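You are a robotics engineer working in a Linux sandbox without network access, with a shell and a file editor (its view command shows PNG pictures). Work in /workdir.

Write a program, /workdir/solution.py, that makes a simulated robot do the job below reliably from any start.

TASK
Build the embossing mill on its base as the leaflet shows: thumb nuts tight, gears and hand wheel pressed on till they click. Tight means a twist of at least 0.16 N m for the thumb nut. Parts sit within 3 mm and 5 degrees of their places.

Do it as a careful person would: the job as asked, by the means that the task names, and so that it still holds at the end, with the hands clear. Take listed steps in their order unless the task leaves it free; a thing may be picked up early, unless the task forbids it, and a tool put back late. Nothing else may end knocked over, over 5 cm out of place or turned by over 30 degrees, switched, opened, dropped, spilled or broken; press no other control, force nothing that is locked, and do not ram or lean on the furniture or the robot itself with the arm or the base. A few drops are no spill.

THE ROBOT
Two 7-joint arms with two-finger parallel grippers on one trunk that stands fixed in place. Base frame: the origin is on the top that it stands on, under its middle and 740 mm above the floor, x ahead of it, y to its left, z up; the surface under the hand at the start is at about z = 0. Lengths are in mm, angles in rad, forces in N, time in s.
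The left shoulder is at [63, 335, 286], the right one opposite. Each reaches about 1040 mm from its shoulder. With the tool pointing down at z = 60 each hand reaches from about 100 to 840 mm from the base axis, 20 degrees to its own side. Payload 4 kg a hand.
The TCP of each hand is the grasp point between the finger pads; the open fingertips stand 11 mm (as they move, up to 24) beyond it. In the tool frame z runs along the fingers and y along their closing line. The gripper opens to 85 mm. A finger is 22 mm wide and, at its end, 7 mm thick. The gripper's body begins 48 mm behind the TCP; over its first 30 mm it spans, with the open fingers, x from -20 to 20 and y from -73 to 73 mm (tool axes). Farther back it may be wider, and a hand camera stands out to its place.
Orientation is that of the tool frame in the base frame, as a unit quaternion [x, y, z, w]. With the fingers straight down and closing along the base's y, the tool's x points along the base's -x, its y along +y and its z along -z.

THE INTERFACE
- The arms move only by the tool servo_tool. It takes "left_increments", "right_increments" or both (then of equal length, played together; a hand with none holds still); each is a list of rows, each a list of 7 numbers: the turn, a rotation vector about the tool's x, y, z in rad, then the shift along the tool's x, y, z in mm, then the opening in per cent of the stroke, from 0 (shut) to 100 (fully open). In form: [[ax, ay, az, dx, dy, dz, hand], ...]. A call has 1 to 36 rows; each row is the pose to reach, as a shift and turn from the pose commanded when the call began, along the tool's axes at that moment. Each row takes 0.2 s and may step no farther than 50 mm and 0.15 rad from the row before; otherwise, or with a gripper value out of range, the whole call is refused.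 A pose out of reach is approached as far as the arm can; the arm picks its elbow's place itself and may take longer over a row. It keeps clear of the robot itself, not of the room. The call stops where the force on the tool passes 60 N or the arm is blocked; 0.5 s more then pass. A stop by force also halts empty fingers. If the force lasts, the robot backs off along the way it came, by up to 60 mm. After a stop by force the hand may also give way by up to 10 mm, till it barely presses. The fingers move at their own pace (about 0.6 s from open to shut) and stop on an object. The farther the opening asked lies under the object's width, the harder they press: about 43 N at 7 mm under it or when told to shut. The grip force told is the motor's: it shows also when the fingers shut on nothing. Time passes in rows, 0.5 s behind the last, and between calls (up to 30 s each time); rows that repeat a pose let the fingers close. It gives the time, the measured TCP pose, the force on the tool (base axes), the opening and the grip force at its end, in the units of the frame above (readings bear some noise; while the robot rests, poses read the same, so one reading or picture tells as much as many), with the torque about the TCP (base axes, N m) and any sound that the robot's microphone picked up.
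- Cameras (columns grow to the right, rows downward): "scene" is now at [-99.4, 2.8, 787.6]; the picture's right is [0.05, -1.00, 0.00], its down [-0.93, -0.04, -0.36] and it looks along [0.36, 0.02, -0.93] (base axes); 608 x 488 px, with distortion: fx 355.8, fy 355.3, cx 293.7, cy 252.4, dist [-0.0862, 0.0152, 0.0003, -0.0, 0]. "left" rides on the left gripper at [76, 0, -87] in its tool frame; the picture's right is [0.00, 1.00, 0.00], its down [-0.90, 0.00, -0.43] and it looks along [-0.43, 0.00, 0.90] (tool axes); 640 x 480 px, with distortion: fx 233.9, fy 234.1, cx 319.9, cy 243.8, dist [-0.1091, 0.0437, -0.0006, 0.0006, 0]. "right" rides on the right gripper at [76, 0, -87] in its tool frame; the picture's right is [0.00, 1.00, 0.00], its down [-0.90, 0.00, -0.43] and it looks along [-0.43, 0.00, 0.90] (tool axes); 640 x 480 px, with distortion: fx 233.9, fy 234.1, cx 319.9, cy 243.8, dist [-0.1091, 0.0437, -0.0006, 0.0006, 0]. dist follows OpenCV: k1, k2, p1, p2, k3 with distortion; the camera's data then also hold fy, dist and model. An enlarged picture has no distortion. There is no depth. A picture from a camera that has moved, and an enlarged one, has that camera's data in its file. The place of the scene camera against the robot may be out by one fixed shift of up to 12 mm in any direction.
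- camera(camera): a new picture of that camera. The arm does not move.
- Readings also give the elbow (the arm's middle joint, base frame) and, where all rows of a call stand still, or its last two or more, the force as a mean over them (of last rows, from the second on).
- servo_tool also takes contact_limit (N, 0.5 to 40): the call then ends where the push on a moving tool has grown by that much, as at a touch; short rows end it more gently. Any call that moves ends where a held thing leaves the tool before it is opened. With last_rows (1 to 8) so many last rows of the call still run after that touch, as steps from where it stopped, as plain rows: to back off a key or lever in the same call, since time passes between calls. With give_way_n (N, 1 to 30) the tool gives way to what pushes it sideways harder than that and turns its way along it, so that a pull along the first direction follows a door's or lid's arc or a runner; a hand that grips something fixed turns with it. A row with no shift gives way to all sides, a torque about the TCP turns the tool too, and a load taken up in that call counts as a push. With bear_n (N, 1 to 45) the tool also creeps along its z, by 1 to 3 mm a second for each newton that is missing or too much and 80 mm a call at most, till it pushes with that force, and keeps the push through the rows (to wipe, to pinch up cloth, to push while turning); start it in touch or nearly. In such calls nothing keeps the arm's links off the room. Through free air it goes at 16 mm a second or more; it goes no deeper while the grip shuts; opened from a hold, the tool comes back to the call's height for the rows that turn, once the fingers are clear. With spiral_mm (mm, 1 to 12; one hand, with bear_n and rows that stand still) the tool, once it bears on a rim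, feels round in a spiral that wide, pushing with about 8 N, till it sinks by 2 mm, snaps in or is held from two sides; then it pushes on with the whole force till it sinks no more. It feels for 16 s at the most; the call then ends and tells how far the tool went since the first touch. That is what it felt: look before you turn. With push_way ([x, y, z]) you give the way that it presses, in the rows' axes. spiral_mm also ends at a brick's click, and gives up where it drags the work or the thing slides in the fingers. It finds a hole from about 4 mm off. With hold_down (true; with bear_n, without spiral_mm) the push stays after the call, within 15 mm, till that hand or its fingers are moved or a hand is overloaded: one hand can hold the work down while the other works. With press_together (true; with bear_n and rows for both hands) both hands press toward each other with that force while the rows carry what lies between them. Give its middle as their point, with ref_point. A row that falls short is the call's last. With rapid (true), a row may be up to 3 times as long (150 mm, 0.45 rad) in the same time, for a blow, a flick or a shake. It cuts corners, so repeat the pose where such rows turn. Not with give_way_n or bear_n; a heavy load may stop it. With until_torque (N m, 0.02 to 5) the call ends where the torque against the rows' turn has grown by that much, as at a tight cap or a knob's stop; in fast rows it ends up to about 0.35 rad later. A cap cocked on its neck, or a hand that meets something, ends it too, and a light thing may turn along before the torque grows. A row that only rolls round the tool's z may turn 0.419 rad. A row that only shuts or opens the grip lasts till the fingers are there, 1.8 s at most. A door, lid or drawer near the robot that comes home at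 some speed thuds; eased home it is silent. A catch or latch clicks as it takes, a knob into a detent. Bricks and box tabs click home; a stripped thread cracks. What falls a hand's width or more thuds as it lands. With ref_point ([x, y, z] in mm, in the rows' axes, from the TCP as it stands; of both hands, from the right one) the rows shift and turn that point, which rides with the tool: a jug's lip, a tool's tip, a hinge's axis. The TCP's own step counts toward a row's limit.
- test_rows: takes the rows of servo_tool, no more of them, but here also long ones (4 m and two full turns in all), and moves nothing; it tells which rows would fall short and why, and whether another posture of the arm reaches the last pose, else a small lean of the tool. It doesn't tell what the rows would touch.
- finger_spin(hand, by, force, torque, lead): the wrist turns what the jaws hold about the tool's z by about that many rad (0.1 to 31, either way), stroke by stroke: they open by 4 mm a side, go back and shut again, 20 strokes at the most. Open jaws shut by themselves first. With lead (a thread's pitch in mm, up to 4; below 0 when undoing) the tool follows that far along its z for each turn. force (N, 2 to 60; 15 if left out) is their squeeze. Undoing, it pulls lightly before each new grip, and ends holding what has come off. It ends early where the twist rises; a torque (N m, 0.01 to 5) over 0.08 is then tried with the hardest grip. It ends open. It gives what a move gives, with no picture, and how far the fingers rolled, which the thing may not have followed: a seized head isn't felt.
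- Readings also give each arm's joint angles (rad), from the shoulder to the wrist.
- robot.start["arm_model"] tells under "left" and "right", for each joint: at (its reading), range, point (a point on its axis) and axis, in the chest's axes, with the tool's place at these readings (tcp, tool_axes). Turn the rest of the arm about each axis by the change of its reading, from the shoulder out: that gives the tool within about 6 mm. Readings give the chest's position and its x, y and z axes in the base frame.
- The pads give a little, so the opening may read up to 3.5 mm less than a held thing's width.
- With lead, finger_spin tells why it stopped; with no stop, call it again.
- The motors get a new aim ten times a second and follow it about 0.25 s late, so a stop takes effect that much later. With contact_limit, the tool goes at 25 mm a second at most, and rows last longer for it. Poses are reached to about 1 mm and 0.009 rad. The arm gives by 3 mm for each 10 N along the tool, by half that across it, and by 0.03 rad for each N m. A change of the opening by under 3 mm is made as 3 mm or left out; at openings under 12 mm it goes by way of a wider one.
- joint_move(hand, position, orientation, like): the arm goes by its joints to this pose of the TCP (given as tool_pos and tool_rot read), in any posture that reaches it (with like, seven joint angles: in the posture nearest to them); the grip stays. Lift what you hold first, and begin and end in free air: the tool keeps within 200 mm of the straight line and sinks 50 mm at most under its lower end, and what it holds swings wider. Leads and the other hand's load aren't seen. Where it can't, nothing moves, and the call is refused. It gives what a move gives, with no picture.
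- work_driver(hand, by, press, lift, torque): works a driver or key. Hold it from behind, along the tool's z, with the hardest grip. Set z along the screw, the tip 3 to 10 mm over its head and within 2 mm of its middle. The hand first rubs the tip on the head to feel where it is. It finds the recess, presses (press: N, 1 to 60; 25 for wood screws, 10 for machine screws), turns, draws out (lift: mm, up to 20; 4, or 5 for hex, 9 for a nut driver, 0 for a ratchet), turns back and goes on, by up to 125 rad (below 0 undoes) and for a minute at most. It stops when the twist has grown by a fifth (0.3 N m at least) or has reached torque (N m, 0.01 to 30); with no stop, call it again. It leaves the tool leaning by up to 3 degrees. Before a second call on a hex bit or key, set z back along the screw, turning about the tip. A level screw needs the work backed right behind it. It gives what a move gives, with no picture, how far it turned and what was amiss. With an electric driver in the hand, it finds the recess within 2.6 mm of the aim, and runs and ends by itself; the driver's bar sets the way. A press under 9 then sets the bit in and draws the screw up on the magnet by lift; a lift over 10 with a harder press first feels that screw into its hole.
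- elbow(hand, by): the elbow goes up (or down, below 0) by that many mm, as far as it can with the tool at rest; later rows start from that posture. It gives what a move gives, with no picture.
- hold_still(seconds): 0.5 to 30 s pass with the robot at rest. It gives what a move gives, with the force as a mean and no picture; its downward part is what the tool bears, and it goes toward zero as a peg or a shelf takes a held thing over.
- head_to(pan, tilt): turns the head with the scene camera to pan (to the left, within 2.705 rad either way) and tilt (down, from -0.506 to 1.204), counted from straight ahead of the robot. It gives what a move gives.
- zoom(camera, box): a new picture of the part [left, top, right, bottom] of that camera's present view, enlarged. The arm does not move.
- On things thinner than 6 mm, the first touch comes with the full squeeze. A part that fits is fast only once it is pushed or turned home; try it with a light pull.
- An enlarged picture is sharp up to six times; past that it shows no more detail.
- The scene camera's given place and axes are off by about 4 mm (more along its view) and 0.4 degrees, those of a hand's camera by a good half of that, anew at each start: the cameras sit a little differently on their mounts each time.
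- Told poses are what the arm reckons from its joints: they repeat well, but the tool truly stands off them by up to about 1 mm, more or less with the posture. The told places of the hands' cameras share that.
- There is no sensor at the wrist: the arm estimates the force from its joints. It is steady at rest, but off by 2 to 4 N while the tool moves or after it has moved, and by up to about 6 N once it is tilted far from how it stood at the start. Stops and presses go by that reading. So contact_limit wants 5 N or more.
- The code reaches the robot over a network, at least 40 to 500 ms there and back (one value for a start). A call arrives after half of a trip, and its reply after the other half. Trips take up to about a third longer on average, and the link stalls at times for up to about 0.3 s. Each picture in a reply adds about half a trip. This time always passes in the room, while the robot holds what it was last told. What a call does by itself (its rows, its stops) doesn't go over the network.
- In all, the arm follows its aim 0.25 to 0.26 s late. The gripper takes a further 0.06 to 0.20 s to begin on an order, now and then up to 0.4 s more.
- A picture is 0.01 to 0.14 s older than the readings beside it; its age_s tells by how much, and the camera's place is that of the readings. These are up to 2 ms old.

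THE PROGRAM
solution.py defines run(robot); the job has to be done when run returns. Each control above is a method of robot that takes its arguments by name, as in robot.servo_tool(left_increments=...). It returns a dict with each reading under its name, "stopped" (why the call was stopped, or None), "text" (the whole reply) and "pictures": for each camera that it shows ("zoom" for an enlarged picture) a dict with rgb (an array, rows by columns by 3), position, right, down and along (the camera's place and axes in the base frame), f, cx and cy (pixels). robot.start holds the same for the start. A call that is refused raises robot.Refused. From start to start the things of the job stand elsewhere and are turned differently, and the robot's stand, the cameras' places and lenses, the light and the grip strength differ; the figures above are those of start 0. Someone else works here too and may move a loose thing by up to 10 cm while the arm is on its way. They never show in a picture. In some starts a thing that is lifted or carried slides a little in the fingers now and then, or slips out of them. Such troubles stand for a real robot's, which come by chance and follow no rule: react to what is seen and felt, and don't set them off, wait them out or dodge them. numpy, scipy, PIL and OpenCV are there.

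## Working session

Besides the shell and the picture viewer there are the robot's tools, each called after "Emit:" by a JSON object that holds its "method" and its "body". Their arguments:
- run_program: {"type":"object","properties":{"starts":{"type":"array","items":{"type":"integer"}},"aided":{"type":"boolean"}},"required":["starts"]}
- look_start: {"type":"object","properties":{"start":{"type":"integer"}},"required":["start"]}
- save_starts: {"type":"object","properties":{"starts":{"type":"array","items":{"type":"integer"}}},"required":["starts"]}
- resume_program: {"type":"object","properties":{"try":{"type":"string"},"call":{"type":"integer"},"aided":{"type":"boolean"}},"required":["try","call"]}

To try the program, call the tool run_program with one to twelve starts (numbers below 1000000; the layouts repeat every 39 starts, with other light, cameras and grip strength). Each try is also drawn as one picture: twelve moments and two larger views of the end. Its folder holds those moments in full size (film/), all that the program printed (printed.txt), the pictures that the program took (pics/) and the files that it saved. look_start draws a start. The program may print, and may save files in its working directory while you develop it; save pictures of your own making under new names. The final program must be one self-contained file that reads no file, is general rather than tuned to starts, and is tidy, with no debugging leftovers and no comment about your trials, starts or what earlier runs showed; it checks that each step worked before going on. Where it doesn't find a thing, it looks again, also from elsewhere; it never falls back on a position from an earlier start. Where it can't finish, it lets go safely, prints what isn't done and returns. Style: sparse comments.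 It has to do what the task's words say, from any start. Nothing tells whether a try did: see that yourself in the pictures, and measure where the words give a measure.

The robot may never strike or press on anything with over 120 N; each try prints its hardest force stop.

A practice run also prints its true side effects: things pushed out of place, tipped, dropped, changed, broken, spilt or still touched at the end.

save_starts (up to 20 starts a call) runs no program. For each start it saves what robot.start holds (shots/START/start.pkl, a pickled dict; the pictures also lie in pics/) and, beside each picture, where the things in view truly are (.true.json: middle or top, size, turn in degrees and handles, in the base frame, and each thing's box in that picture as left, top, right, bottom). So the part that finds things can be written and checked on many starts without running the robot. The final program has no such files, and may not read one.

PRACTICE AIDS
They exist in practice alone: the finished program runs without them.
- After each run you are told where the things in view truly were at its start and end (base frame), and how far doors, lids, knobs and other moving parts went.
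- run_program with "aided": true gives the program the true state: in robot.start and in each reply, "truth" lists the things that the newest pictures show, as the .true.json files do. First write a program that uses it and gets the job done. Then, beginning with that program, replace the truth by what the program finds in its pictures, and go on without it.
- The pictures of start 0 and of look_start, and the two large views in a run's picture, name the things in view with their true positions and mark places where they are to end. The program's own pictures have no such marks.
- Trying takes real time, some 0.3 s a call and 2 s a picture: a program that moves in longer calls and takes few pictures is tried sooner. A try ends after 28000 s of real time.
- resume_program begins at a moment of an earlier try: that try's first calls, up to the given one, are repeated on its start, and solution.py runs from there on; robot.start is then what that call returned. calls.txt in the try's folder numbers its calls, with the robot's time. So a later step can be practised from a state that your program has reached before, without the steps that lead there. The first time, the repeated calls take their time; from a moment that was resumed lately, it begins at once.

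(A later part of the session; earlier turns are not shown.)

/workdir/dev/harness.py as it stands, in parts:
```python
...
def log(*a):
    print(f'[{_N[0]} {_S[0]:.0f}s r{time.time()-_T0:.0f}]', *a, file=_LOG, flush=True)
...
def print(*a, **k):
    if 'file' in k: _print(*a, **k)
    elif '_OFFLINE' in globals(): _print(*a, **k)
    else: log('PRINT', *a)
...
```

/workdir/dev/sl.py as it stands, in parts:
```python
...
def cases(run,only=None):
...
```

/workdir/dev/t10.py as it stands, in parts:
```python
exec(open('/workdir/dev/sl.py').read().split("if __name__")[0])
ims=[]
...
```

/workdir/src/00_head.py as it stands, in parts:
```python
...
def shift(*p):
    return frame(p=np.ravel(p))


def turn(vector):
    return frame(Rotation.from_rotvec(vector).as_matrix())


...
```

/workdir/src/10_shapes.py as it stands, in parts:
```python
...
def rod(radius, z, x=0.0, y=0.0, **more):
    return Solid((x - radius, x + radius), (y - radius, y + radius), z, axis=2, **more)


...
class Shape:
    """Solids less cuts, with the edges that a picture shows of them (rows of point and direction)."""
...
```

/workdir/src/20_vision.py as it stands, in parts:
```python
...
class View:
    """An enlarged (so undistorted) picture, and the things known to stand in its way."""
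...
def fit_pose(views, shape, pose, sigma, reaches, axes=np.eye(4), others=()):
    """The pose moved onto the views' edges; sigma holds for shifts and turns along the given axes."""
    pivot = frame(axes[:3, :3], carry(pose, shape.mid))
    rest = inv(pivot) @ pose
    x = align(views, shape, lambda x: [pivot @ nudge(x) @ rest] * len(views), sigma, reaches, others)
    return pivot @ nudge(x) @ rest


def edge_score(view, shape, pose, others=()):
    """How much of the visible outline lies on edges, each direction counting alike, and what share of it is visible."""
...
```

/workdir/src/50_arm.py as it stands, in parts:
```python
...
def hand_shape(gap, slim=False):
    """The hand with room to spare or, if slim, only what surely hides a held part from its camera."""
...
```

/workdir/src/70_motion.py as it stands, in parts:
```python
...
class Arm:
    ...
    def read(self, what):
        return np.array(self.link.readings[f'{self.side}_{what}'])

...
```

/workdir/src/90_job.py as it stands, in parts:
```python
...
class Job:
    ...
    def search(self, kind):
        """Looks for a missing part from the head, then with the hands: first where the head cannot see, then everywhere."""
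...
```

View /workdir/view/a.jpg

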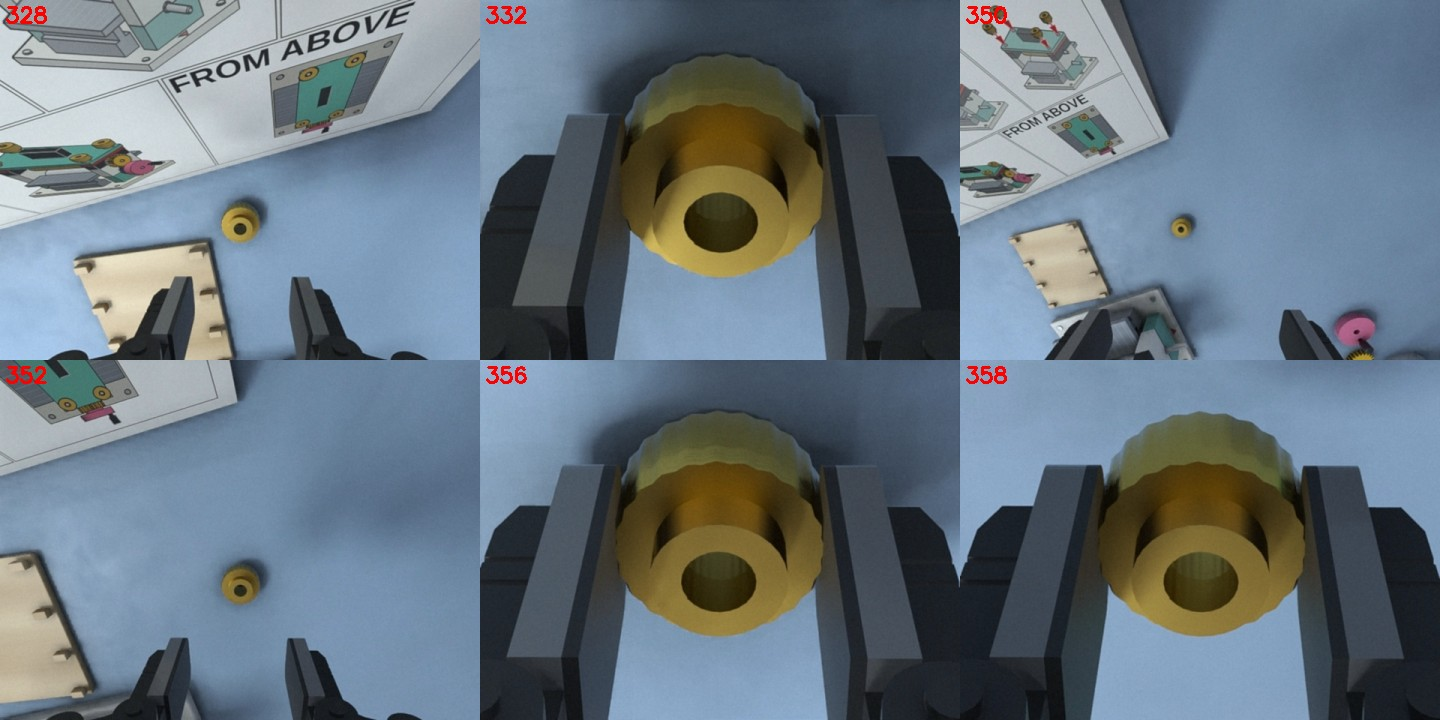

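```bash
cd /workdir && cat > /tmp/a.py <<'E'
__name__='x'
exec(open('/workdir/dev/sl.py').read())
C=list(cases('027_start1',[332,356,358,368]))+list(cases('027_start2',[264]))+list(cases('027_start9',[297]))
def sc(sh,flip=False):
    out=[]
    for d,n,job,arm,p,l in C:
        v=View(p,arm.camera.correction,[(hand_shape(round(arm.gap),True),arm.tool)]); P=arm.load.pose
        if flip: P=P@shift(0,0,18)@turn(X*pi)
        P=fit_pose([v],sh,P,[4,1,4,.006,.08,.006],[3.5,3,2,1.5,1,.6],arm.tool); out.append(edge_score(v,sh,P)[0])
    return np.array(out)
for r in (7.5,8,8.5,10):
    for z in (5,6,7,8):
        sh=Shape([rod(12.8,(z,18)),rod(r,(0,z))],[rod(4.35,(0,18))]); print(r,z,sc(sh),sc(sh,True))
E
OMP_NUM_THREADS=1 python3 /tmp/a.py
```

```text
7.5 5 [0.68 0.69 0.68 0.67 0.93 0.9 ] [0.58 0.54 0.52 0.52 0.57 0.48]
7.5 6 [0.73 0.72 0.73 0.73 0.95 0.89] [0.51 0.54 0.53 0.53 0.47 0.47]
7.5 7 [0.73 0.74 0.74 0.74 0.92 0.86] [0.55 0.57 0.53 0.53 0.43 0.46]
7.5 8 [0.76 0.77 0.75 0.76 0.83 0.79] [0.58 0.6  0.54 0.54 0.45 0.38]
8 5 [0.8  0.79 0.79 0.79 0.93 0.9 ] [0.58 0.54 0.52 0.52 0.43 0.48]
8 6 [0.88 0.87 0.88 0.88 0.95 0.91] [0.51 0.54 0.53 0.53 0.47 0.45]
8 7 [0.81 0.79 0.8  0.8  0.92 0.84] [0.55 0.57 0.53 0.53 0.46 0.47]
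8 8 [0.75 0.73 0.74 0.73 0.82 0.79] [0.58 0.6  0.54 0.55 0.47 0.48]
8.5 5 [0.81 0.78 0.79 0.8  0.93 0.9 ] [0.58 0.54 0.52 0.52 0.4  0.46]
8.5 6 [0.85 0.84 0.84 0.85 0.95 0.91] [0.51 0.54 0.53 0.53 0.47 0.46]
8.5 7 [0.78 0.74 0.77 0.76 0.92 0.81] [0.55 0.57 0.53 0.53 0.47 0.47]
8.5 8 [0.71 0.68 0.69 0.68 0.83 0.8 ] [0.58 0.6  0.53 0.54 0.46 0.48]
10 5 [0.62 0.62 0.62 0.62 0.93 0.84] [0.57 0.61 0.51 0.61 0.52 0.47]
10 6 [0.65 0.65 0.66 0.66 0.92 0.84] [0.56 0.52 0.5  0.78 0.46 0.49]
10 7 [0.59 0.6  0.6  0.62 0.87 0.78] [0.53 0.55 0.51 0.57 0.44 0.49]
10 8 [0.56 0.56 0.55 0.55 0.81 0.74] [0.55 0.56 0.51 0.52 0.45 0.49]
```

```bash
cd /workdir && python3 - <<'E'
import re,glob,collections,numpy as np
np.set_printoptions(precision=2,suppress=True,linewidth=200)
D=collections.defaultdict(list)
for f in glob.glob('runs/027_*/log.txt'):
    for l in open(f):
        m=re.search(r"offset \('([a-z ]+)', ([\d.]+), array\((\[.*?\])",l)
        if m: D[m[1]].append([float(m[2])]+eval(m[3]))
for k,v in D.items():
    v=np.array(v); print(k,len(v),'score',np.sort(v[:,0])[[0,1,2,len(v)//2]],'mean',np.median(v[:,1:],0),'max',np.abs(v[:,1:]).max(0))
E
```

```text
feed table 24 score [0.67 0.68 0.69 0.78] mean [-0.03  0.33 -0.81  0.41  0.    0.06] max [0.82 1.44 2.11 0.63 0.45 0.52]
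side cheek 23 score [0.71 0.78 0.79 0.85] mean [-0.08 -0.16 -0.95 -0.07 -0.1   0.04] max [1.06 0.5  1.94 0.43 0.68 1.09]
plain roller 11 score [0.44 0.6  0.61 0.65] mean [-0.04  0.41 -1.56  0.35  0.   -0.17] max [1.04 1.57 8.16 1.41 0.01 0.44]
white bearing 22 score [0.49 0.75 0.77 0.88] mean [ 0.03  0.17 -0.76  0.01  0.02 -0.08] max [ 1.12  1.91 13.65  1.07  0.41  1.22]
patterned roller 11 score [0.5  0.56 0.58 0.68] mean [ 0.11  0.33 -0.7   0.27  0.    0.01] max [0.78 0.78 1.64 1.4  0.01 0.41]
black bearing 21 score [0.82 0.84 0.86 0.9 ] mean [-0.11  0.08 -1.05 -0.05  0.49  0.01] max [0.81 0.65 2.2  0.73 0.86 0.75]
pressure pad 20 score [0.83 0.84 0.87 0.91] mean [ 0.1   0.08 -0.82  0.01 -0.12 -0.06] max [1.82 2.55 2.3  1.25 0.53 0.59]
top bridge 10 score [0.52 0.54 0.75 0.76] mean [ 0.14  0.61 -0.81 -0.06 -0.23 -0.08] max [2.64 2.03 1.32 0.56 0.69 0.46]
thumb nut 33 score [0.35 0.84 0.85 0.89] mean [-0.27  0.5  -0.79 -0.44 -0.27  0.  ] max [1.31 2.28 1.77 1.05 0.86 0.  ]
yellow gear 6 score [0.25 0.46 0.48 0.49] mean [ 0.02  0.01 -0.08  0.18  0.1   0.08] max [0.56 0.73 3.07 0.52 0.48 0.42]
blue gear 6 score [0.26 0.5  0.87 0.88] mean [ 0.34 -0.29 -0.71  0.05  0.   -0.06] max [0.81 0.85 1.83 0.33 0.22 0.81]
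hand wheel 5 score [0.73 0.75 0.76 0.76] mean [ 0.52 -0.3  -3.54  0.14 -0.02  0.04] max [2.08 0.94 4.07 0.18 0.47 0.1 ]
```

```bash
cd /workdir && wc -l src/*.py && cat src/00_head.py src/10_shapes.py src/20_vision.py
```

```text
   70 src/00_head.py
  150 src/10_shapes.py
  117 src/20_vision.py
  133 src/30_parts.py
  134 src/40_detect.py
  154 src/50_arm.py
  184 src/60_world.py
  279 src/70_motion.py
  129 src/80_plan.py
  177 src/85_fit.py
  299 src/90_job.py
 1826 total
"""Builds the embossing mill: finds each part, plans a grasp that also suits its seat, fits it and checks it."""
import collections
import copy
import functools
import itertools

import cv2
import numpy as np
from numpy import pi
from numpy.linalg import inv, norm
from scipy.optimize import least_squares
from scipy.spatial.transform import Rotation

X, Y, Z = np.eye(3)


class Trouble(Exception):
    """A step did not work; it may be tried again."""


class Hopeless(Exception):
    """Every way to go on has been tried."""


def frame(R=np.eye(3), p=(0, 0, 0)):
    T = np.eye(4)
    T[:3, :3], T[:3, 3] = R, p
    return T


def shift(*p):
    return frame(p=np.ravel(p))


def turn(vector):
    return frame(Rotation.from_rotvec(vector).as_matrix())


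def nudge(x):
    return shift(x[:3]) @ turn(x[3:6])


def carry(T, points):
    return np.asarray(points, float) @ T[:3, :3].T + T[:3, 3]


def unit(v):
    return v / norm(v, axis=-1, keepdims=True)


def rotvec(T):
    return Rotation.from_matrix(T[..., :3, :3]).as_rotvec()


def angle(A, B):
    """By how much two poses are turned against each other."""
    return np.arccos(np.clip(((A[..., :3, :3] * B[..., :3, :3]).sum((-1, -2)) - 1) / 2, -1, 1))


def apart(A, B):
    return norm(A[..., :3, 3] - B[..., :3, 3], axis=-1)


def between(A, B, t):
    return frame(A[:3, :3], A[:3, 3] + t * (B[:3, 3] - A[:3, 3])) @ turn(t * rotvec(inv(A) @ B))


def spaced(lo, hi, step):
    n = max(1, int(round((hi - lo) / step)))
    return lo + (np.arange(n) + 0.5) * (hi - lo) / n


# ---------------------------------------------------------------- shapes

class Solid:
    """A box, or a cylinder along one axis, given by its bounds."""

    def __init__(self, x, y, z, axis=None, edged=True, painted=True):
        self.lo, self.hi = np.array([v if np.ndim(v) else (-v, v) for v in (x, y, z)], float).T
        self.mid, self.half = (self.lo + self.hi) / 2, (self.hi - self.lo) / 2
        self.axis, self.edged, self.painted = axis, edged, painted
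        if axis is not None:
            self.across = [(axis + 1) % 3, (axis + 2) % 3]
            self.radius = self.half[self.across[0]]

    def distance(self, points):
        d = [np.abs(points[..., i] - self.mid[i]) for i in range(3)]
        if self.axis is None:
            d = [v - h for v, h in zip(d, self.half)]
        else:
            d = [np.sqrt(sum(d[i] ** 2 for i in self.across)) - self.radius, d[self.axis] - self.half[self.axis]]
        return np.sqrt(sum(np.maximum(v, 0) ** 2 for v in d)) + np.minimum(functools.reduce(np.maximum, d), 0)

    def hides(self, points, eye, grow):
        start, way = points - self.mid, eye - points + 1e-9
        a, b = (-self.half - grow - start) / way, (self.half + grow - start) / way
        enter, leave = np.maximum(np.minimum(a, b).max(1), 0), np.minimum(np.maximum(a, b).min(1), 1)
        if self.axis is not None:
            s, w = start[:, self.across], way[:, self.across]
            t = np.clip(-(s * w).sum(1) / (w * w).sum(1), enter, leave)
            return (enter < leave) & (norm(s + t[:, None] * w, axis=1) < self.radius + grow)
        return enter < leave

    def ring(self, angles):
        u, v = np.eye(3)[self.across]
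        return np.outer(np.cos(angles), u) + np.outer(np.sin(angles), v)

    def corners(self):
        if self.axis is None:
            return self.mid + self.half * np.array(list(itertools.product((-1, 1), repeat=3)))
        rim = self.mid + self.radius * self.ring(spaced(0, 2 * pi, 0.3))
        along = np.eye(3)[self.axis] * self.half
        return np.vstack([rim - along, rim + along])

    def edges(self, step):
        if self.axis is None:
            pairs = itertools.combinations(self.corners(), 2)
            return np.vstack([segment(a, b, step, 1.5) for a, b in pairs if np.count_nonzero(np.abs(a - b) > 1e-6) == 1])
        angles = spaced(0, 2 * pi, min(step / self.radius, 0.26))
        along = np.eye(3)[self.axis] * self.half
        return np.vstack([np.c_[self.mid + s * along + self.radius * self.ring(angles), self.ring(angles + pi / 2)] for s in (-1, 1)])

    def flanks(self, eye, step):
        d = (eye - self.mid)[self.across]
        if norm(d) < 1.05 * self.radius:
            return np.zeros((0, 6))
        angles = np.arctan2(d[1], d[0]) + np.array([-1, 1]) * np.arccos(self.radius / norm(d))
        along = np.eye(3)[self.axis] * self.half
        return np.vstack([segment(p - along, p + along, step, 0.7) for p in self.mid + self.radius * self.ring(angles)])

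    def skin(self, step):
        grid = [np.linspace(a, b, int(np.ceil((b - a) / step)) + 1) for a, b in zip(self.lo, self.hi)]
        points = np.stack(np.meshgrid(*grid), -1).reshape(-1, 3)
        points = points[np.abs(self.distance(points)) < 1e-6]
        if self.axis is None:
            return points
        rim = self.radius * self.ring(spaced(0, 2 * pi, min(step / self.radius, 0.8)))
        axis = self.mid + np.outer(grid[self.axis] - self.mid[self.axis], np.eye(3)[self.axis])
        return np.vstack([points, (axis[:, None] + rim).reshape(-1, 3)])


def rod(radius, z, x=0.0, y=0.0, **more):
    return Solid((x - radius, x + radius), (y - radius, y + radius), z, axis=2, **more)


def axle(radius, y, z=0.0, **more):
    return Solid(radius, y, (z - radius, z + radius), axis=1, **more)


def segment(a, b, step, trim=0.0):
    a, b = np.array(a, float), np.array(b, float)
    length = norm(b - a)
    trim = min(trim, length / 3)
    points = a + np.outer(spaced(trim, length - trim, step), (b - a) / length)
    return np.c_[points, np.tile((b - a) / length, (len(points), 1))]


def polygon(corners, step, trim=0.0):
    return np.vstack([segment(a, b, step, trim) for a, b in zip(corners, np.roll(corners, 1, 0))])


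class Shape:
    """Solids less cuts, with the edges that a picture shows of them (rows of point and direction)."""

    def __init__(self, solids, cuts=(), lines=(), step=2.0):
        self.solids, self.cuts, self.step = solids, cuts, step
        edges = np.vstack([np.zeros((0, 6))] + [s.edges(step) for s in [*solids, *cuts] if s.edged])
        keep = np.abs(self.distance(edges[:, :3])) < 0.05
        for cut in cuts:
            keep &= cut.distance(edges[:, :3]) > -0.05
            if cut.axis == 1:
                keep &= norm((edges[:, :3] - cut.mid)[:, cut.across], axis=1) > cut.radius - 0.05
        self.edges = np.vstack([edges[keep], *lines])
        self.corners = np.vstack([s.corners() for s in solids])
        self.box = Solid(*zip(self.corners.min(0), self.corners.max(0)))
        self.mid, self.radius = self.box.mid, norm(self.corners - self.box.mid, axis=1).max()

    def skin(self):
        return np.vstack([s.skin(np.clip(s.half.min() / 3, 4, 8)) for s in self.solids])

    def distance(self, points):
        return functools.reduce(np.minimum, (s.distance(points) for s in self.solids))

    def hides(self, points, eye, grow):
        hidden = self.box.hides(points, eye, grow + 0.2)
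        if hidden.any():
            hidden[hidden] = np.any([s.hides(points[hidden], eye, grow) & (s.distance(eye) > 8) for s in self.solids], 0)
        return hidden

    def outline(self, eye):
        round_ones = [s.flanks(eye, self.step) for s in self.solids if s.edged and s.axis is not None]
        edges = np.vstack([self.edges, *round_ones])
        return edges[~self.hides(edges[:, :3], eye, -0.15)]


def distances(points, obstacles, limit):
    """From each point to the nearest of the (shape, pose) obstacles, told up to the limit."""
    flat = np.ascontiguousarray(points.reshape(-1, 3).T)
    least, lo, hi = np.full(flat.shape[1], float(limit)), flat.min(1), flat.max(1)
    poses = np.array([pose for _, pose in obstacles]).reshape(-1, 4, 4)
    mids, halves = (np.array([getattr(shape.box, a) for shape, _ in obstacles]).reshape(-1, 3, 1) for a in ('mid', 'half'))
    centres, extents = poses[:, :3, 3] + (poses[:, :3, :3] @ mids)[..., 0], (np.abs(poses[:, :3, :3]) @ halves)[..., 0] + limit
    for i in np.flatnonzero(((centres + extents > lo) & (centres - extents < hi)).all(1)):
        local = poses[i, :3, :3].T @ (flat - poses[i, :3, 3:])
        x, y, z = np.abs(local - mids[i]) < halves[i] + limit
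        near = np.flatnonzero(x & y & z)
        if len(near):
            least[near] = np.minimum(least[near], obstacles[i][0].distance(local[:, near].T))
    return least.reshape(points.shape[:-1])


def block(x, y, z, axis=None):
    return Shape([Solid(x, y, z, axis, edged=False)])


def strut(a, b, radius):
    z = unit(np.subtract(b, a))
    x = unit(np.cross(np.eye(3)[np.argmin(np.abs(z))], z))
    return block(radius, radius, (0, norm(np.subtract(b, a))), 2), frame(np.c_[x, np.cross(z, x), z], a)


# ---------------------------------------------------------------- pictures

def camera_frame(picture):
    axes = np.array([picture['right'], picture['down'], picture['along']]).T
    return frame(Rotation.from_matrix(axes).as_matrix(), picture['position'])


class View:
    """An enlarged (so undistorted) picture, and the things known to stand in its way."""

    def __init__(self, picture, correction=np.eye(4), blockers=()):
        self.told = camera_frame(picture)
        self.pose = self.told @ correction
        self.f, self.centre = picture['f'], np.array([picture['cx'], picture['cy']])
        self.image = cv2.GaussianBlur(picture['rgb'].astype(np.float32), (0, 0), 0.8)
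        self.size = np.array(self.image.shape[1::-1])
        self.blockers = list(blockers)

    @property
    def eye(self):
        return self.pose[:3, 3]

    def project(self, points):
        c = (points - self.eye) @ self.pose[:3, :3]
        return self.f * c[..., :2] / np.maximum(c[..., 2:], 1.0) + self.centre

    def ground(self, pixels, height):
        rays = ((pixels - self.centre) / self.f) @ self.pose[:3, :2].T + self.pose[:3, 2]
        return self.eye + rays * (height - self.eye[2]) / np.minimum(rays[..., 2:], -0.02)

    def window(self, zoom, corner):
        part = copy.copy(self)
        part.f, part.centre = self.f * zoom, (self.centre + 0.5) * zoom - 0.5 - corner
        return part

    def sample(self, pixels):
        return cv2.remap(self.image, pixels.astype(np.float32), None, cv2.INTER_LINEAR, borderMode=cv2.BORDER_REPLICATE)

    def shows(self, points, others=()):
        pixels = self.project(points)
        seen = ((pixels > 3) & (pixels < self.size - 4)).all(1)
        for shape, pose in [*self.blockers, *others]:
            index = np.flatnonzero(seen)
            if len(index):
                local = inv(pose)
                seen[index] = ~shape.hides(carry(local, points[index]), carry(local, self.eye), 0.5)
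        return seen


def find_edges(view, shape, pose, reach, others=()):
    """For each visible edge point: the picture's edge within reach (mm) across it, and how clear that is."""
    edges = shape.outline(carry(inv(pose), view.eye))
    edges = edges[view.shows(carry(pose, edges[:, :3]), others)]
    scale = view.f / norm(carry(pose, shape.mid) - view.eye)
    pixels = view.project(carry(pose, edges[:, :3]))
    along = view.project(carry(pose, edges[:, :3] + 0.1 * edges[:, 3:])) - pixels
    keep = norm(along, axis=1) > 0.02 * scale
    points, pixels, along = edges[keep, :3], pixels[keep], unit(along[keep])
    normal = along[:, ::-1] * (1, -1)
    if not len(points):
        return points, normal, np.zeros(0), np.zeros(0), np.zeros(0), scale
    n = int(np.clip(np.ceil(reach * scale), 2, 60))
    offsets = np.arange(-n - 2, n + 3)
    across = pixels[:, None] + normal[:, None] * offsets[:, None]
    profile = np.mean([view.sample(across + k * along[:, None]) for k in (-1.5, 0, 1.5)], 0)
    slope = norm(profile[:, 2:] - profile[:, :-2], axis=2) / np.sqrt(profile[:, 1:-1].mean(2) / 128 + 0.1)
    before, here, after = slope[:, :-2], slope[:, 1:-1], slope[:, 2:]
    clear = np.where((here >= before) & (here > after), here ** 2 / (here ** 2 + 12.0 ** 2), 0)
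    best = np.argmax(clear * np.exp(-(offsets[2:-2] / n) ** 2), 1)
    before, here, after, clear = (a[np.arange(len(best)), best] for a in (before, here, after, clear))
    offset = best - n + np.clip(0.5 * (after - before) / np.maximum(2 * here - before - after, 1e-6), -0.5, 0.5)
    return points, normal, (normal * pixels).sum(1) + offset, clear, offset, scale


def align(views, shape, poses_of, sigma, reaches, others=()):
    """The parameters, spread by sigma about zero, for which poses_of lays the shape on the views' edges."""
    sigma = np.asarray(sigma, float)
    x = np.zeros(len(sigma))
    for reach in reaches:
        found = [find_edges(v, shape, T, reach, others) for v, T in zip(views, poses_of(x))]
        weight = np.concatenate([f[3] for f in found])
        if weight.sum() < 5:
            break
        width = np.concatenate([np.full(len(f[3]), max(0.3 * reach, 0.6 / f[5])) for f in found])

        def misses(x):
            return np.concatenate([((v.project(carry(T, f[0])) * f[1]).sum(1) - f[2]) / f[5]
                                   for v, T, f in zip(views, poses_of(x), found)]) / width

        miss = misses(x)
        J = np.stack([(misses(x + step) - miss) * 1e3 for step in np.diag(sigma) * 1e-3], 1)
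        u = np.zeros(len(x))
        for _ in range(6):
            w = 0.3 * weight / (1 + (miss + J @ u) ** 2) ** 1.5
            u = -np.linalg.solve(J.T @ (J * w[:, None]) + np.eye(len(x)), J.T @ (w * miss) + x / sigma)
        x = x + u * sigma
    return x


def fit_pose(views, shape, pose, sigma, reaches, axes=np.eye(4), others=()):
    """The pose moved onto the views' edges; sigma holds for shifts and turns along the given axes."""
    pivot = frame(axes[:3, :3], carry(pose, shape.mid))
    rest = inv(pivot) @ pose
    x = align(views, shape, lambda x: [pivot @ nudge(x) @ rest] * len(views), sigma, reaches, others)
    return pivot @ nudge(x) @ rest


def edge_score(view, shape, pose, others=()):
    """How much of the visible outline lies on edges, each direction counting alike, and what share of it is visible."""
    points, normal, _, clear, offset, scale = find_edges(view, shape, pose, 1.0, others)
    if len(points) < 8:
        return 0.0, 0.0
    on_edge = np.sqrt(clear) * np.exp(-(offset / max(0.6 * scale, 1.3)) ** 2)
    alike = ((normal @ normal.T) ** 8).mean(1)
    return np.average(on_edge, weights=1 / (alike + 0.1)), len(points) / len(shape.outline(carry(inv(pose), view.eye)))
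```

```bash
cd /workdir && cat src/30_parts.py src/40_detect.py
```

```text
# ---------------------------------------------------------------- the kit
# Mill frame: origin under the middle of the base, x along the feed, y along the rollers, the gears at -y.

PLATE, POST_TOP, PEG_TOP, LOWER_AXIS, UPPER_AXIS, TOOTH = 14.0, 144.0, 34.0, 54.0, 94.0, 2 * pi / 22
THREAD, PITCH, TWIST = 8.0, 1.25, 0.24
POSTS = [(x, y) for y in (70, -70) for x in (30, -30)]
TRIANGLE = np.array([[0, -94, PLATE], [8, -85, PLATE], [-8, -85, PLATE]])
HALF_TURN = [np.eye(4), turn(Z * pi)]


def rolls(axis, n):
    return [turn(axis * 2 * pi * k / n) for k in range(n)]


class Pinch:
    """Two opposite faces, or lines, that the pads can take: their middle, closing axis, width and extent."""

    def __init__(self, middle, axis, width, half, pose=np.eye(4)):
        grid = np.stack(np.meshgrid(*[spaced(-h, h, 1.5) for h in half]), -1).reshape(-1, 3)
        self.points, self.axis, self.width = carry(pose, grid + middle), pose[:3, :3] @ axis, width


def box_pinches(solid):
    return [Pinch(solid.mid, axis, 2 * solid.half @ axis, solid.half * (1 - axis)) for axis in np.eye(3) if solid.half @ axis < 36]


def disc_pinches(radius, z, flat):
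    middle, half = Z * np.mean(z), (z[1] - z[0]) / 2
    across = [Pinch(middle, Y, 2 * radius, (flat, 0, half), T) for T in rolls(Z, 24)[:12]]
    return across + [Pinch(middle, Z, 2 * half, (0.7 * radius, 0.7 * radius, 0))]


class Kind:
    """A sort of part. twins: turns that leave it as good on its seat; rests: how it can lie: the usual way,
    a quarter turn from it, the others; span: the turn after which it looks the same lying the usual way;
    entry: its way out of the seat until it is free;
    drop: how far above the seat it may be let go; bare: how far the fingertips stay above its underside."""

    def __init__(self, name, colour, shape, pinches=(), twins=HALF_TURN, rests=(), span=pi, entry=0.0, drop=0.0, trim='steel',
                 lookalikes=HALF_TURN[:1], bare=1.5):
        self.name, self.colour, self.trim, self.shape, self.pinches = name, colour, trim, shape, pinches
        self.twins, self.span, self.entry, self.drop, self.lookalikes, self.bare = twins, span, entry, drop, lookalikes, bare
        self.round, self.detail, self.rests = len(twins) > 20, shape, []
        for vector in [0 * Z, *rests]:
            T = turn(vector) @ shift(-shape.mid)
            self.rests.append(shift(0, 0, -carry(T, shape.corners)[:, 2].min()) @ T)

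    def rest_of(self, pose):
        return int(np.argmax([max((rest @ T)[2, :3] @ pose[2, :3] for T in self.twins) for rest in self.rests]))

    def height(self, pose):
        return max(carry(pose, s.corners())[:, 2].max() for s in self.shape.solids if s.painted)


def bar(name, colour, height, grooves, flips, **more):
    body = Solid(42, 10, (0, height))
    cuts = [rod(4.7, (0, height), x) for x in (-30, 30)] + [axle(6.3, 10, z) for z in grooves]
    lips = [segment((x, -10, z), (x, 10, z), 2, 1.5) for x in (-6.3, 6.3) for z in grooves]
    twins = HALF_TURN + [shift(0, 0, height) @ turn(X * pi) @ T for T in HALF_TURN if flips]
    rests = [Y * pi / 2, X * pi / 2] + [X * pi] * (not flips)
    return Kind(name, colour, Shape([body], cuts, lips), box_pinches(body), twins, rests, **more)


def roller(name, colour, end, **more):
    ends = [axle(6, (59, 83), painted=False), axle(6, (-83, -59), painted=False), axle(4.5, (-end, -83), painted=False)]
    leans = [turn(Y * a) for a in (0, 0.17, -0.17, 0.34, -0.34)]
    pinches = [Pinch(0 * X, X, 31.2, (0, 45, 0), T) for T in leans]
    return Kind(name, colour, Shape([axle(16.3, 59)] + ends), pinches, leans, span=2 * pi, lookalikes=HALF_TURN, **more)


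def gear(name, colour, entry):
    angles = (np.arange(22)[:, None] * TOOTH + [-0.09, -0.035, 0.035, 0.09]).ravel()
    rim = np.tile([18, 21.5, 21.5, 18], 22)[:, None] * np.c_[np.cos(angles), np.sin(angles), 0 * angles]
    shape = Shape([rod(21.3, (0, 12), edged=False)], [rod(4.9, (0, 12))], [polygon(rim + Z * z, 2) for z in (0, 12)])
    return Kind(name, colour, shape, disc_pinches(20.2, (0, 12), 4.5), rolls(Z, 22), [X * pi / 2], TOOTH, entry, lookalikes=rolls(Z, 44)[:2])


def base_shape():
    solids = [Solid(79.6, 94.6, (0, PLATE))]
    for x, y in POSTS:
        a, b = np.sign([x, y])
        solids += [rod(4, (PLATE, POST_TOP - 2), x, y, painted=False), rod(2.9, (POST_TOP - 2, POST_TOP), x, y, painted=False),
                   rod(4, (PLATE, PEG_TOP - 3), 50 * a, 36 * b, painted=False), rod(5, (PLATE, 16), 68 * a, 83 * b, painted=False)]
    return Shape(solids, step=3)


TABLE_TOP, TABLE_FOOT, HANDLE = Solid(27, 57, (48, 55)), Solid(14, 48, (0, 24)), Solid(8, 25, (8, 32), painted=False)
BASE = Kind('base', 'plate', base_shape())
LEAFLET = Shape([Solid((0, 25), 211, (0, 297), edged=False), Solid((25, 110), 150, (50, 200), edged=False)])
FEED_TABLE = Kind('feed table', 'grey', Shape([TABLE_TOP, Solid(6, 48, (24, 48)), TABLE_FOOT], step=3),
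                  [box_pinches(TABLE_TOP)[0], box_pinches(TABLE_FOOT)[0], Pinch(27.5 * Z, Z, 55, (14, 28, 0))],
                  rests=[X * np.arctan(48 / 9), Y * np.arctan(48 / 13), X * pi], entry=PEG_TOP - PLATE, drop=2)
FEED_TABLE.detail = Shape([TABLE_TOP], lines=[segment((-22, y, 55), (22, y, 55), 7) for y in range(-50, 51, 10)], step=2.5)
CHEEK = bar('side cheek', 'green', 40, [40], False, entry=POST_TOP - PLATE, drop=8)
WHITE_BEARING = bar('white bearing', 'white', 40, [0, 40], True, entry=POST_TOP - 54, drop=4)
BLACK_BEARING = bar('black bearing', 'black', 18, [0], False, entry=POST_TOP - 94, drop=12)
PAD = bar('pressure pad', 'red', 8, [], True, entry=POST_TOP - 112, drop=4)
PLAIN_ROLLER = roller('plain roller', 'steel', 113, entry=22, drop=22)
PATTERNED_ROLLER = roller('patterned roller', 'brass', 95, entry=16, drop=3)
BRIDGE = Kind('top bridge', 'green', Shape([Solid(42, 82, (0, 8)), HANDLE], [rod(4.7, (0, 8), x, y) for x, y in POSTS], step=3),
              box_pinches(HANDLE)[:1], entry=POST_TOP - 120, drop=2, trim='black')
NUT = Kind('thumb nut', 'brass', Shape([rod(12.8, (6, 18)), rod(10, (0, 6))], [rod(4.35, (0, 18))]),
           disc_pinches(12.8, (6, 18), 2), rolls(Z, 24), [X * pi / 2, X * pi], span=0.01, entry=POST_TOP - 128, bare=4.5)
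YELLOW_GEAR, BLUE_GEAR = gear('yellow gear', 'yellow', 12), gear('blue gear', 'blue', 30)
WHEEL = Kind('hand wheel', 'pink', Shape([rod(28, (4, 18)), rod(9, (0, 4)), rod(3.7, (18, 24), 19, edged=False, painted=False),
                                          rod(6.8, (24, 40), 19, painted=False)], [rod(4.9, (0, 18))]),
             disc_pinches(28, (4, 18), 3), rolls(Z, 24), [Y * pi / 2, Y * (pi + 0.5)], span=2 * pi, entry=18, trim='black')


def on_shaft(y, z):
    return shift(0, y, z) @ turn(X * pi / 2)


STEPS = [
    (FEED_TABLE, [shift(x, 0, PLATE) for x in (50, -50)]),
    (CHEEK, [shift(0, y, PLATE) for y in (70, -70)]),
    (PLAIN_ROLLER, [shift(0, 0, LOWER_AXIS)]),
    (WHITE_BEARING, [shift(0, y, 54) for y in (70, -70)]),
    (PATTERNED_ROLLER, [shift(0, 0, UPPER_AXIS)]),
    (BLACK_BEARING, [shift(0, y, 94) for y in (70, -70)]),
    (PAD, [shift(0, y, 112) for y in (70, -70)]),
    (BRIDGE, [shift(0, 0, 120)]),
    (NUT, [shift(x, y, 128) for x, y in POSTS]),
    (YELLOW_GEAR, [on_shaft(-83, UPPER_AXIS) @ turn(Z * TOOTH / 2)]),
    (BLUE_GEAR, [on_shaft(-83, LOWER_AXIS)]),
    (WHEEL, [on_shaft(-95, LOWER_AXIS)]),
]
CRADLE_HEIGHT = 6.0
CRADLE = Shape([Solid(54, y, (0, z), edged=False) for y, z in ((52, CRADLE_HEIGHT), ((34, 46), 9), ((-46, -34), 9))])
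for cradled in (PLAIN_ROLLER, PATTERNED_ROLLER):
    cradled.rests = [shift(0, 0, 15.6 + CRADLE_HEIGHT), shift(0, 0, 15.6)]


# ---------------------------------------------------------------- finding things

# Ranges of lightness, redness and blueness, as logarithms of the ratio to the bench top's own colour.
COLOURS = {
    'bench': ((-0.9, 0.3), (-0.05, 0.05), (-0.04, 0.05)),
    'white': ((0.15, 1.2), (0.07, 0.22), (-0.24, -0.09)),
    'grey': ((-0.25, 0.42), (0.09, 0.22), (-0.16, -0.04)),
    'steel': ((-0.35, 0.65), (0.09, 0.24), (-0.2, -0.04)),
    'black': ((-2.5, -0.2), (0.09, 0.25), (-0.18, -0.02)),
    'green': ((-0.9, 0.5), (-0.55, -0.15), (-0.3, -0.08)),
    'red': ((-1.8, 0.0), (0.75, 1.8), (-0.35, -0.03)),
    'brass': ((-0.9, 0.4), (0.22, 0.5), (-1.3, -0.5)),
    'yellow': ((-0.3, 0.7), (0.2, 0.55), (-1.9, -0.6)),
    'blue': ((-1.2, 0.0), (-0.7, -0.15), (0.22, 0.8)),
    'pink': ((-0.9, 0.3), (0.5, 1.1), (0.03, 0.4)),
}


def shades(rgb):
    log = np.log(rgb + 8)
    return np.stack([log[..., 1], log[..., 0] - log[..., 1], log[..., 2] - log[..., 1]], -1)


def paint(mask, view, corners, value):
    if (carry(inv(view.pose), corners)[:, 2] > 5).any():
        pixels = np.clip(view.project(corners), -2e4, 2e4)
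        cv2.fillConvexPoly(mask, cv2.convexHull(np.round(pixels * 4).astype(np.int32)), value, shift=2)


class Colours:
    """Tells for each pixel of a view how well it goes with each colour."""

    def __init__(self, view, over_bench):
        self.view, self.over_bench, self.masks = view, over_bench, {}
        shade = shades(view.image)
        some = shade[self.free(0) > 0][::7] if self.free(0).sum() > 500 else shade[::5, ::5].reshape(-1, 3)
        blueness = some[:, 2] - some[:, 1]
        shade -= np.median(some[blueness >= min(np.median(blueness), np.percentile(blueness, 85) - 0.05)], 0)
        miss = {}
        for name, ranges in COLOURS.items():
            lo, hi = np.array(ranges, np.float32).T
            off = np.maximum(np.maximum(lo - shade, shade - hi), 0) / np.float32([0.12, 0.035, 0.035])
            miss[name] = norm(off, axis=-1)
        least = np.min(list(miss.values()), 0)
        self.fits = {name: np.exp(-(m - least) ** 2) for name, m in miss.items()}
        self.fits['plate'], self.fits['white'] = self.fits['white'], self.fits['white'] * self.paler(shade)

    def paler(self, shade):
        """How clearly each pixel is paler than the bench round it, which glare can bleach too."""
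        pale = np.clip(128 + 150 * (shade @ np.float32([1, 1, -1])) * self.free(0), 0, 255)
        zoom = 0.15 * norm(self.view.ground(self.view.size / 2, 0) - self.view.eye) / self.view.f
        small = cv2.resize(np.uint8(pale), tuple(np.clip(self.view.size * zoom, 4, 300).astype(int)), interpolation=cv2.INTER_AREA)
        around = cv2.resize(cv2.medianBlur(small, 15), tuple(self.view.size))
        return np.where(self.free(0) > 0, np.clip((pale - around) / 12, 0, 1), 1)

    def free(self, height):
        """The pixels through which a thing of this height on the bench could be seen."""
        level = int(np.ceil(height / 20)) * 20
        if level not in self.masks:
            pixels = np.stack(np.meshgrid(*[spaced(4, n - 5, 5) for n in self.view.size]), -1)
            points = self.view.ground(pixels.reshape(-1, 2), level)
            seen = self.over_bench(points)
            seen[seen] = self.view.shows(points[seen])
            self.masks[level] = cv2.resize(np.float32(seen.reshape(pixels.shape[:2])), tuple(self.view.size), interpolation=cv2.INTER_NEAREST)
        return self.masks[level]

    def layers(self, kind, free):
        return cv2.merge([self.fits[kind.colour], free, free * (1 - self.fits[kind.trim])])

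    def stencil(self, shape, pose, zoom, corner, size):
        """Weights over the painted faces, the bare ends and the band round the outline, in a window of the shrunken view."""
        window = self.view.window(zoom, corner)
        faces, whole = np.zeros((2, size, size), np.uint8)
        for solid in sorted(shape.solids, key=lambda s: carry(pose, s.mid)[2]):
            corners = carry(pose, solid.corners())
            paint(whole, window, corners, 1)
            paint(faces, window, corners, int(solid.painted))
            if solid.painted:
                on_side = solid.axis is not None and abs(pose[2, solid.axis]) < 0.7
                paint(faces, window, corners[(corners[:, 2] > corners[:, 2].max() - 3) | on_side], 4)
        band = cv2.dilate(whole, np.ones((7, 7), np.uint8)) - whole
        return [np.float32(m / max(m.sum(), 1)) for m in (faces, whole * (faces == 0), band)]

    def matches(self, kind, rest, near, reach):
        """Poses in which the part, lying in this rest, would explain the patches of its colour; the best first."""
        view, shape = self.view, kind.shape
        middle, free = carry(rest, shape.mid), self.free(kind.height(rest))
        span = 2 * pi if kind.rest_of(rest) else kind.span
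        zoom = min(1.0, norm(near - view.eye) / view.f / np.clip(shape.radius / 30, 1.0, 2.5))
        layers = cv2.resize(self.layers(kind, free), None, fx=zoom, fy=zoom, interpolation=cv2.INTER_AREA)
        rows, columns = np.nonzero(cv2.blur(layers[..., 0] * layers[..., 1], (5, 5)) > 0.8)
        spots = view.ground((np.c_[columns, rows] + 0.5) / zoom - 0.5, middle[2])
        spots = spots[norm(spots[:, :2] - near[:2], axis=1) < reach]
        cell, yaws, found = max(50.0, shape.radius), spaced(0, span, max(0.1, 8 / shape.radius)), []
        while len(spots):
            spot = spots[norm(spots - spots[0], axis=1) < cell].mean(0)
            spots = spots[1:][norm(spots[1:] - spot, axis=1) > cell]
            scale = zoom * view.f / ((spot - view.eye) @ view.pose[:3, 2])
            half, play = int(1.3 * shape.radius * scale) + 6, int(cell * scale)
            corner = np.round((view.project(spot) + 0.5) * zoom - 0.5).astype(int) - half
            hit, seen, wrong = cv2.split(cv2.warpAffine(layers, np.c_[np.eye(2), play - corner], (2 * (half + play) + 1,) * 2))
            hit = hit * seen + (0.2 + 0.5 * hit) * (1 - seen)
            scores = []
            for yaw in yaws:
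                faces, ends, band = self.stencil(shape, shift(spot * (1, 1, 0)) @ turn(Z * yaw) @ rest, zoom, corner, 2 * half + 1)
                score = cv2.matchTemplate(hit, faces - band, cv2.TM_CCORR)
                scores.append(score - 0.3 * cv2.matchTemplate(wrong, ends, cv2.TM_CCORR) if ends.any() else score)
            best, which = np.max(scores, 0), np.argmax(scores, 0)
            while best.max() > 0.25:
                row, column = np.unravel_index(best.argmax(), best.shape)
                place = view.ground(view.project(spot) + (np.array([column, row]) - play) / zoom, middle[2])
                found.append((best[row, column], place, yaws[which[row, column]]))
                cv2.circle(best, (int(column), int(row)), int(max(20, 0.6 * shape.radius) * scale), 0, -1)
        distinct = []
        for score, place, yaw in sorted(found, key=lambda f: -f[0]):
            if all(norm(place - other) > max(20, 0.6 * shape.radius) for _, other, _ in distinct):
                distinct.append((score, place, yaw))
        return [(score, shift(place * (1, 1, 0)) @ turn(Z * yaw) @ rest) for score, place, yaw in distinct]

    def score(self, kind, pose):
        """How well the colour fills the outline and stops at it, and the share of the part that is in sight."""
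        view, shape = self.view, kind.shape
        spot, free = carry(pose, shape.mid), self.free(kind.height(pose))
        zoom = min(1.0, norm(spot - view.eye) / view.f / 1.2)
        half = int(1.3 * shape.radius * zoom * view.f / max((spot - view.eye) @ view.pose[:3, 2], 60)) + 6
        corner = np.round((view.project(spot) + 0.5) * zoom - 0.5).astype(int) - half
        faces, ends, band = self.stencil(shape, pose, zoom, corner, 2 * half + 1)
        M = np.c_[zoom * np.eye(2), (zoom - 1) / 2 - corner]
        hit, seen, wrong = cv2.split(cv2.warpAffine(self.layers(kind, free), M, faces.shape))
        share = (seen * faces).sum()
        inside, outside = (hit * seen * faces).sum() / max(share, 0.01), (hit * (0.6 + 0.4 * seen) * band).sum()
        return inside - outside - 0.3 * (wrong * ends).sum(), share
```

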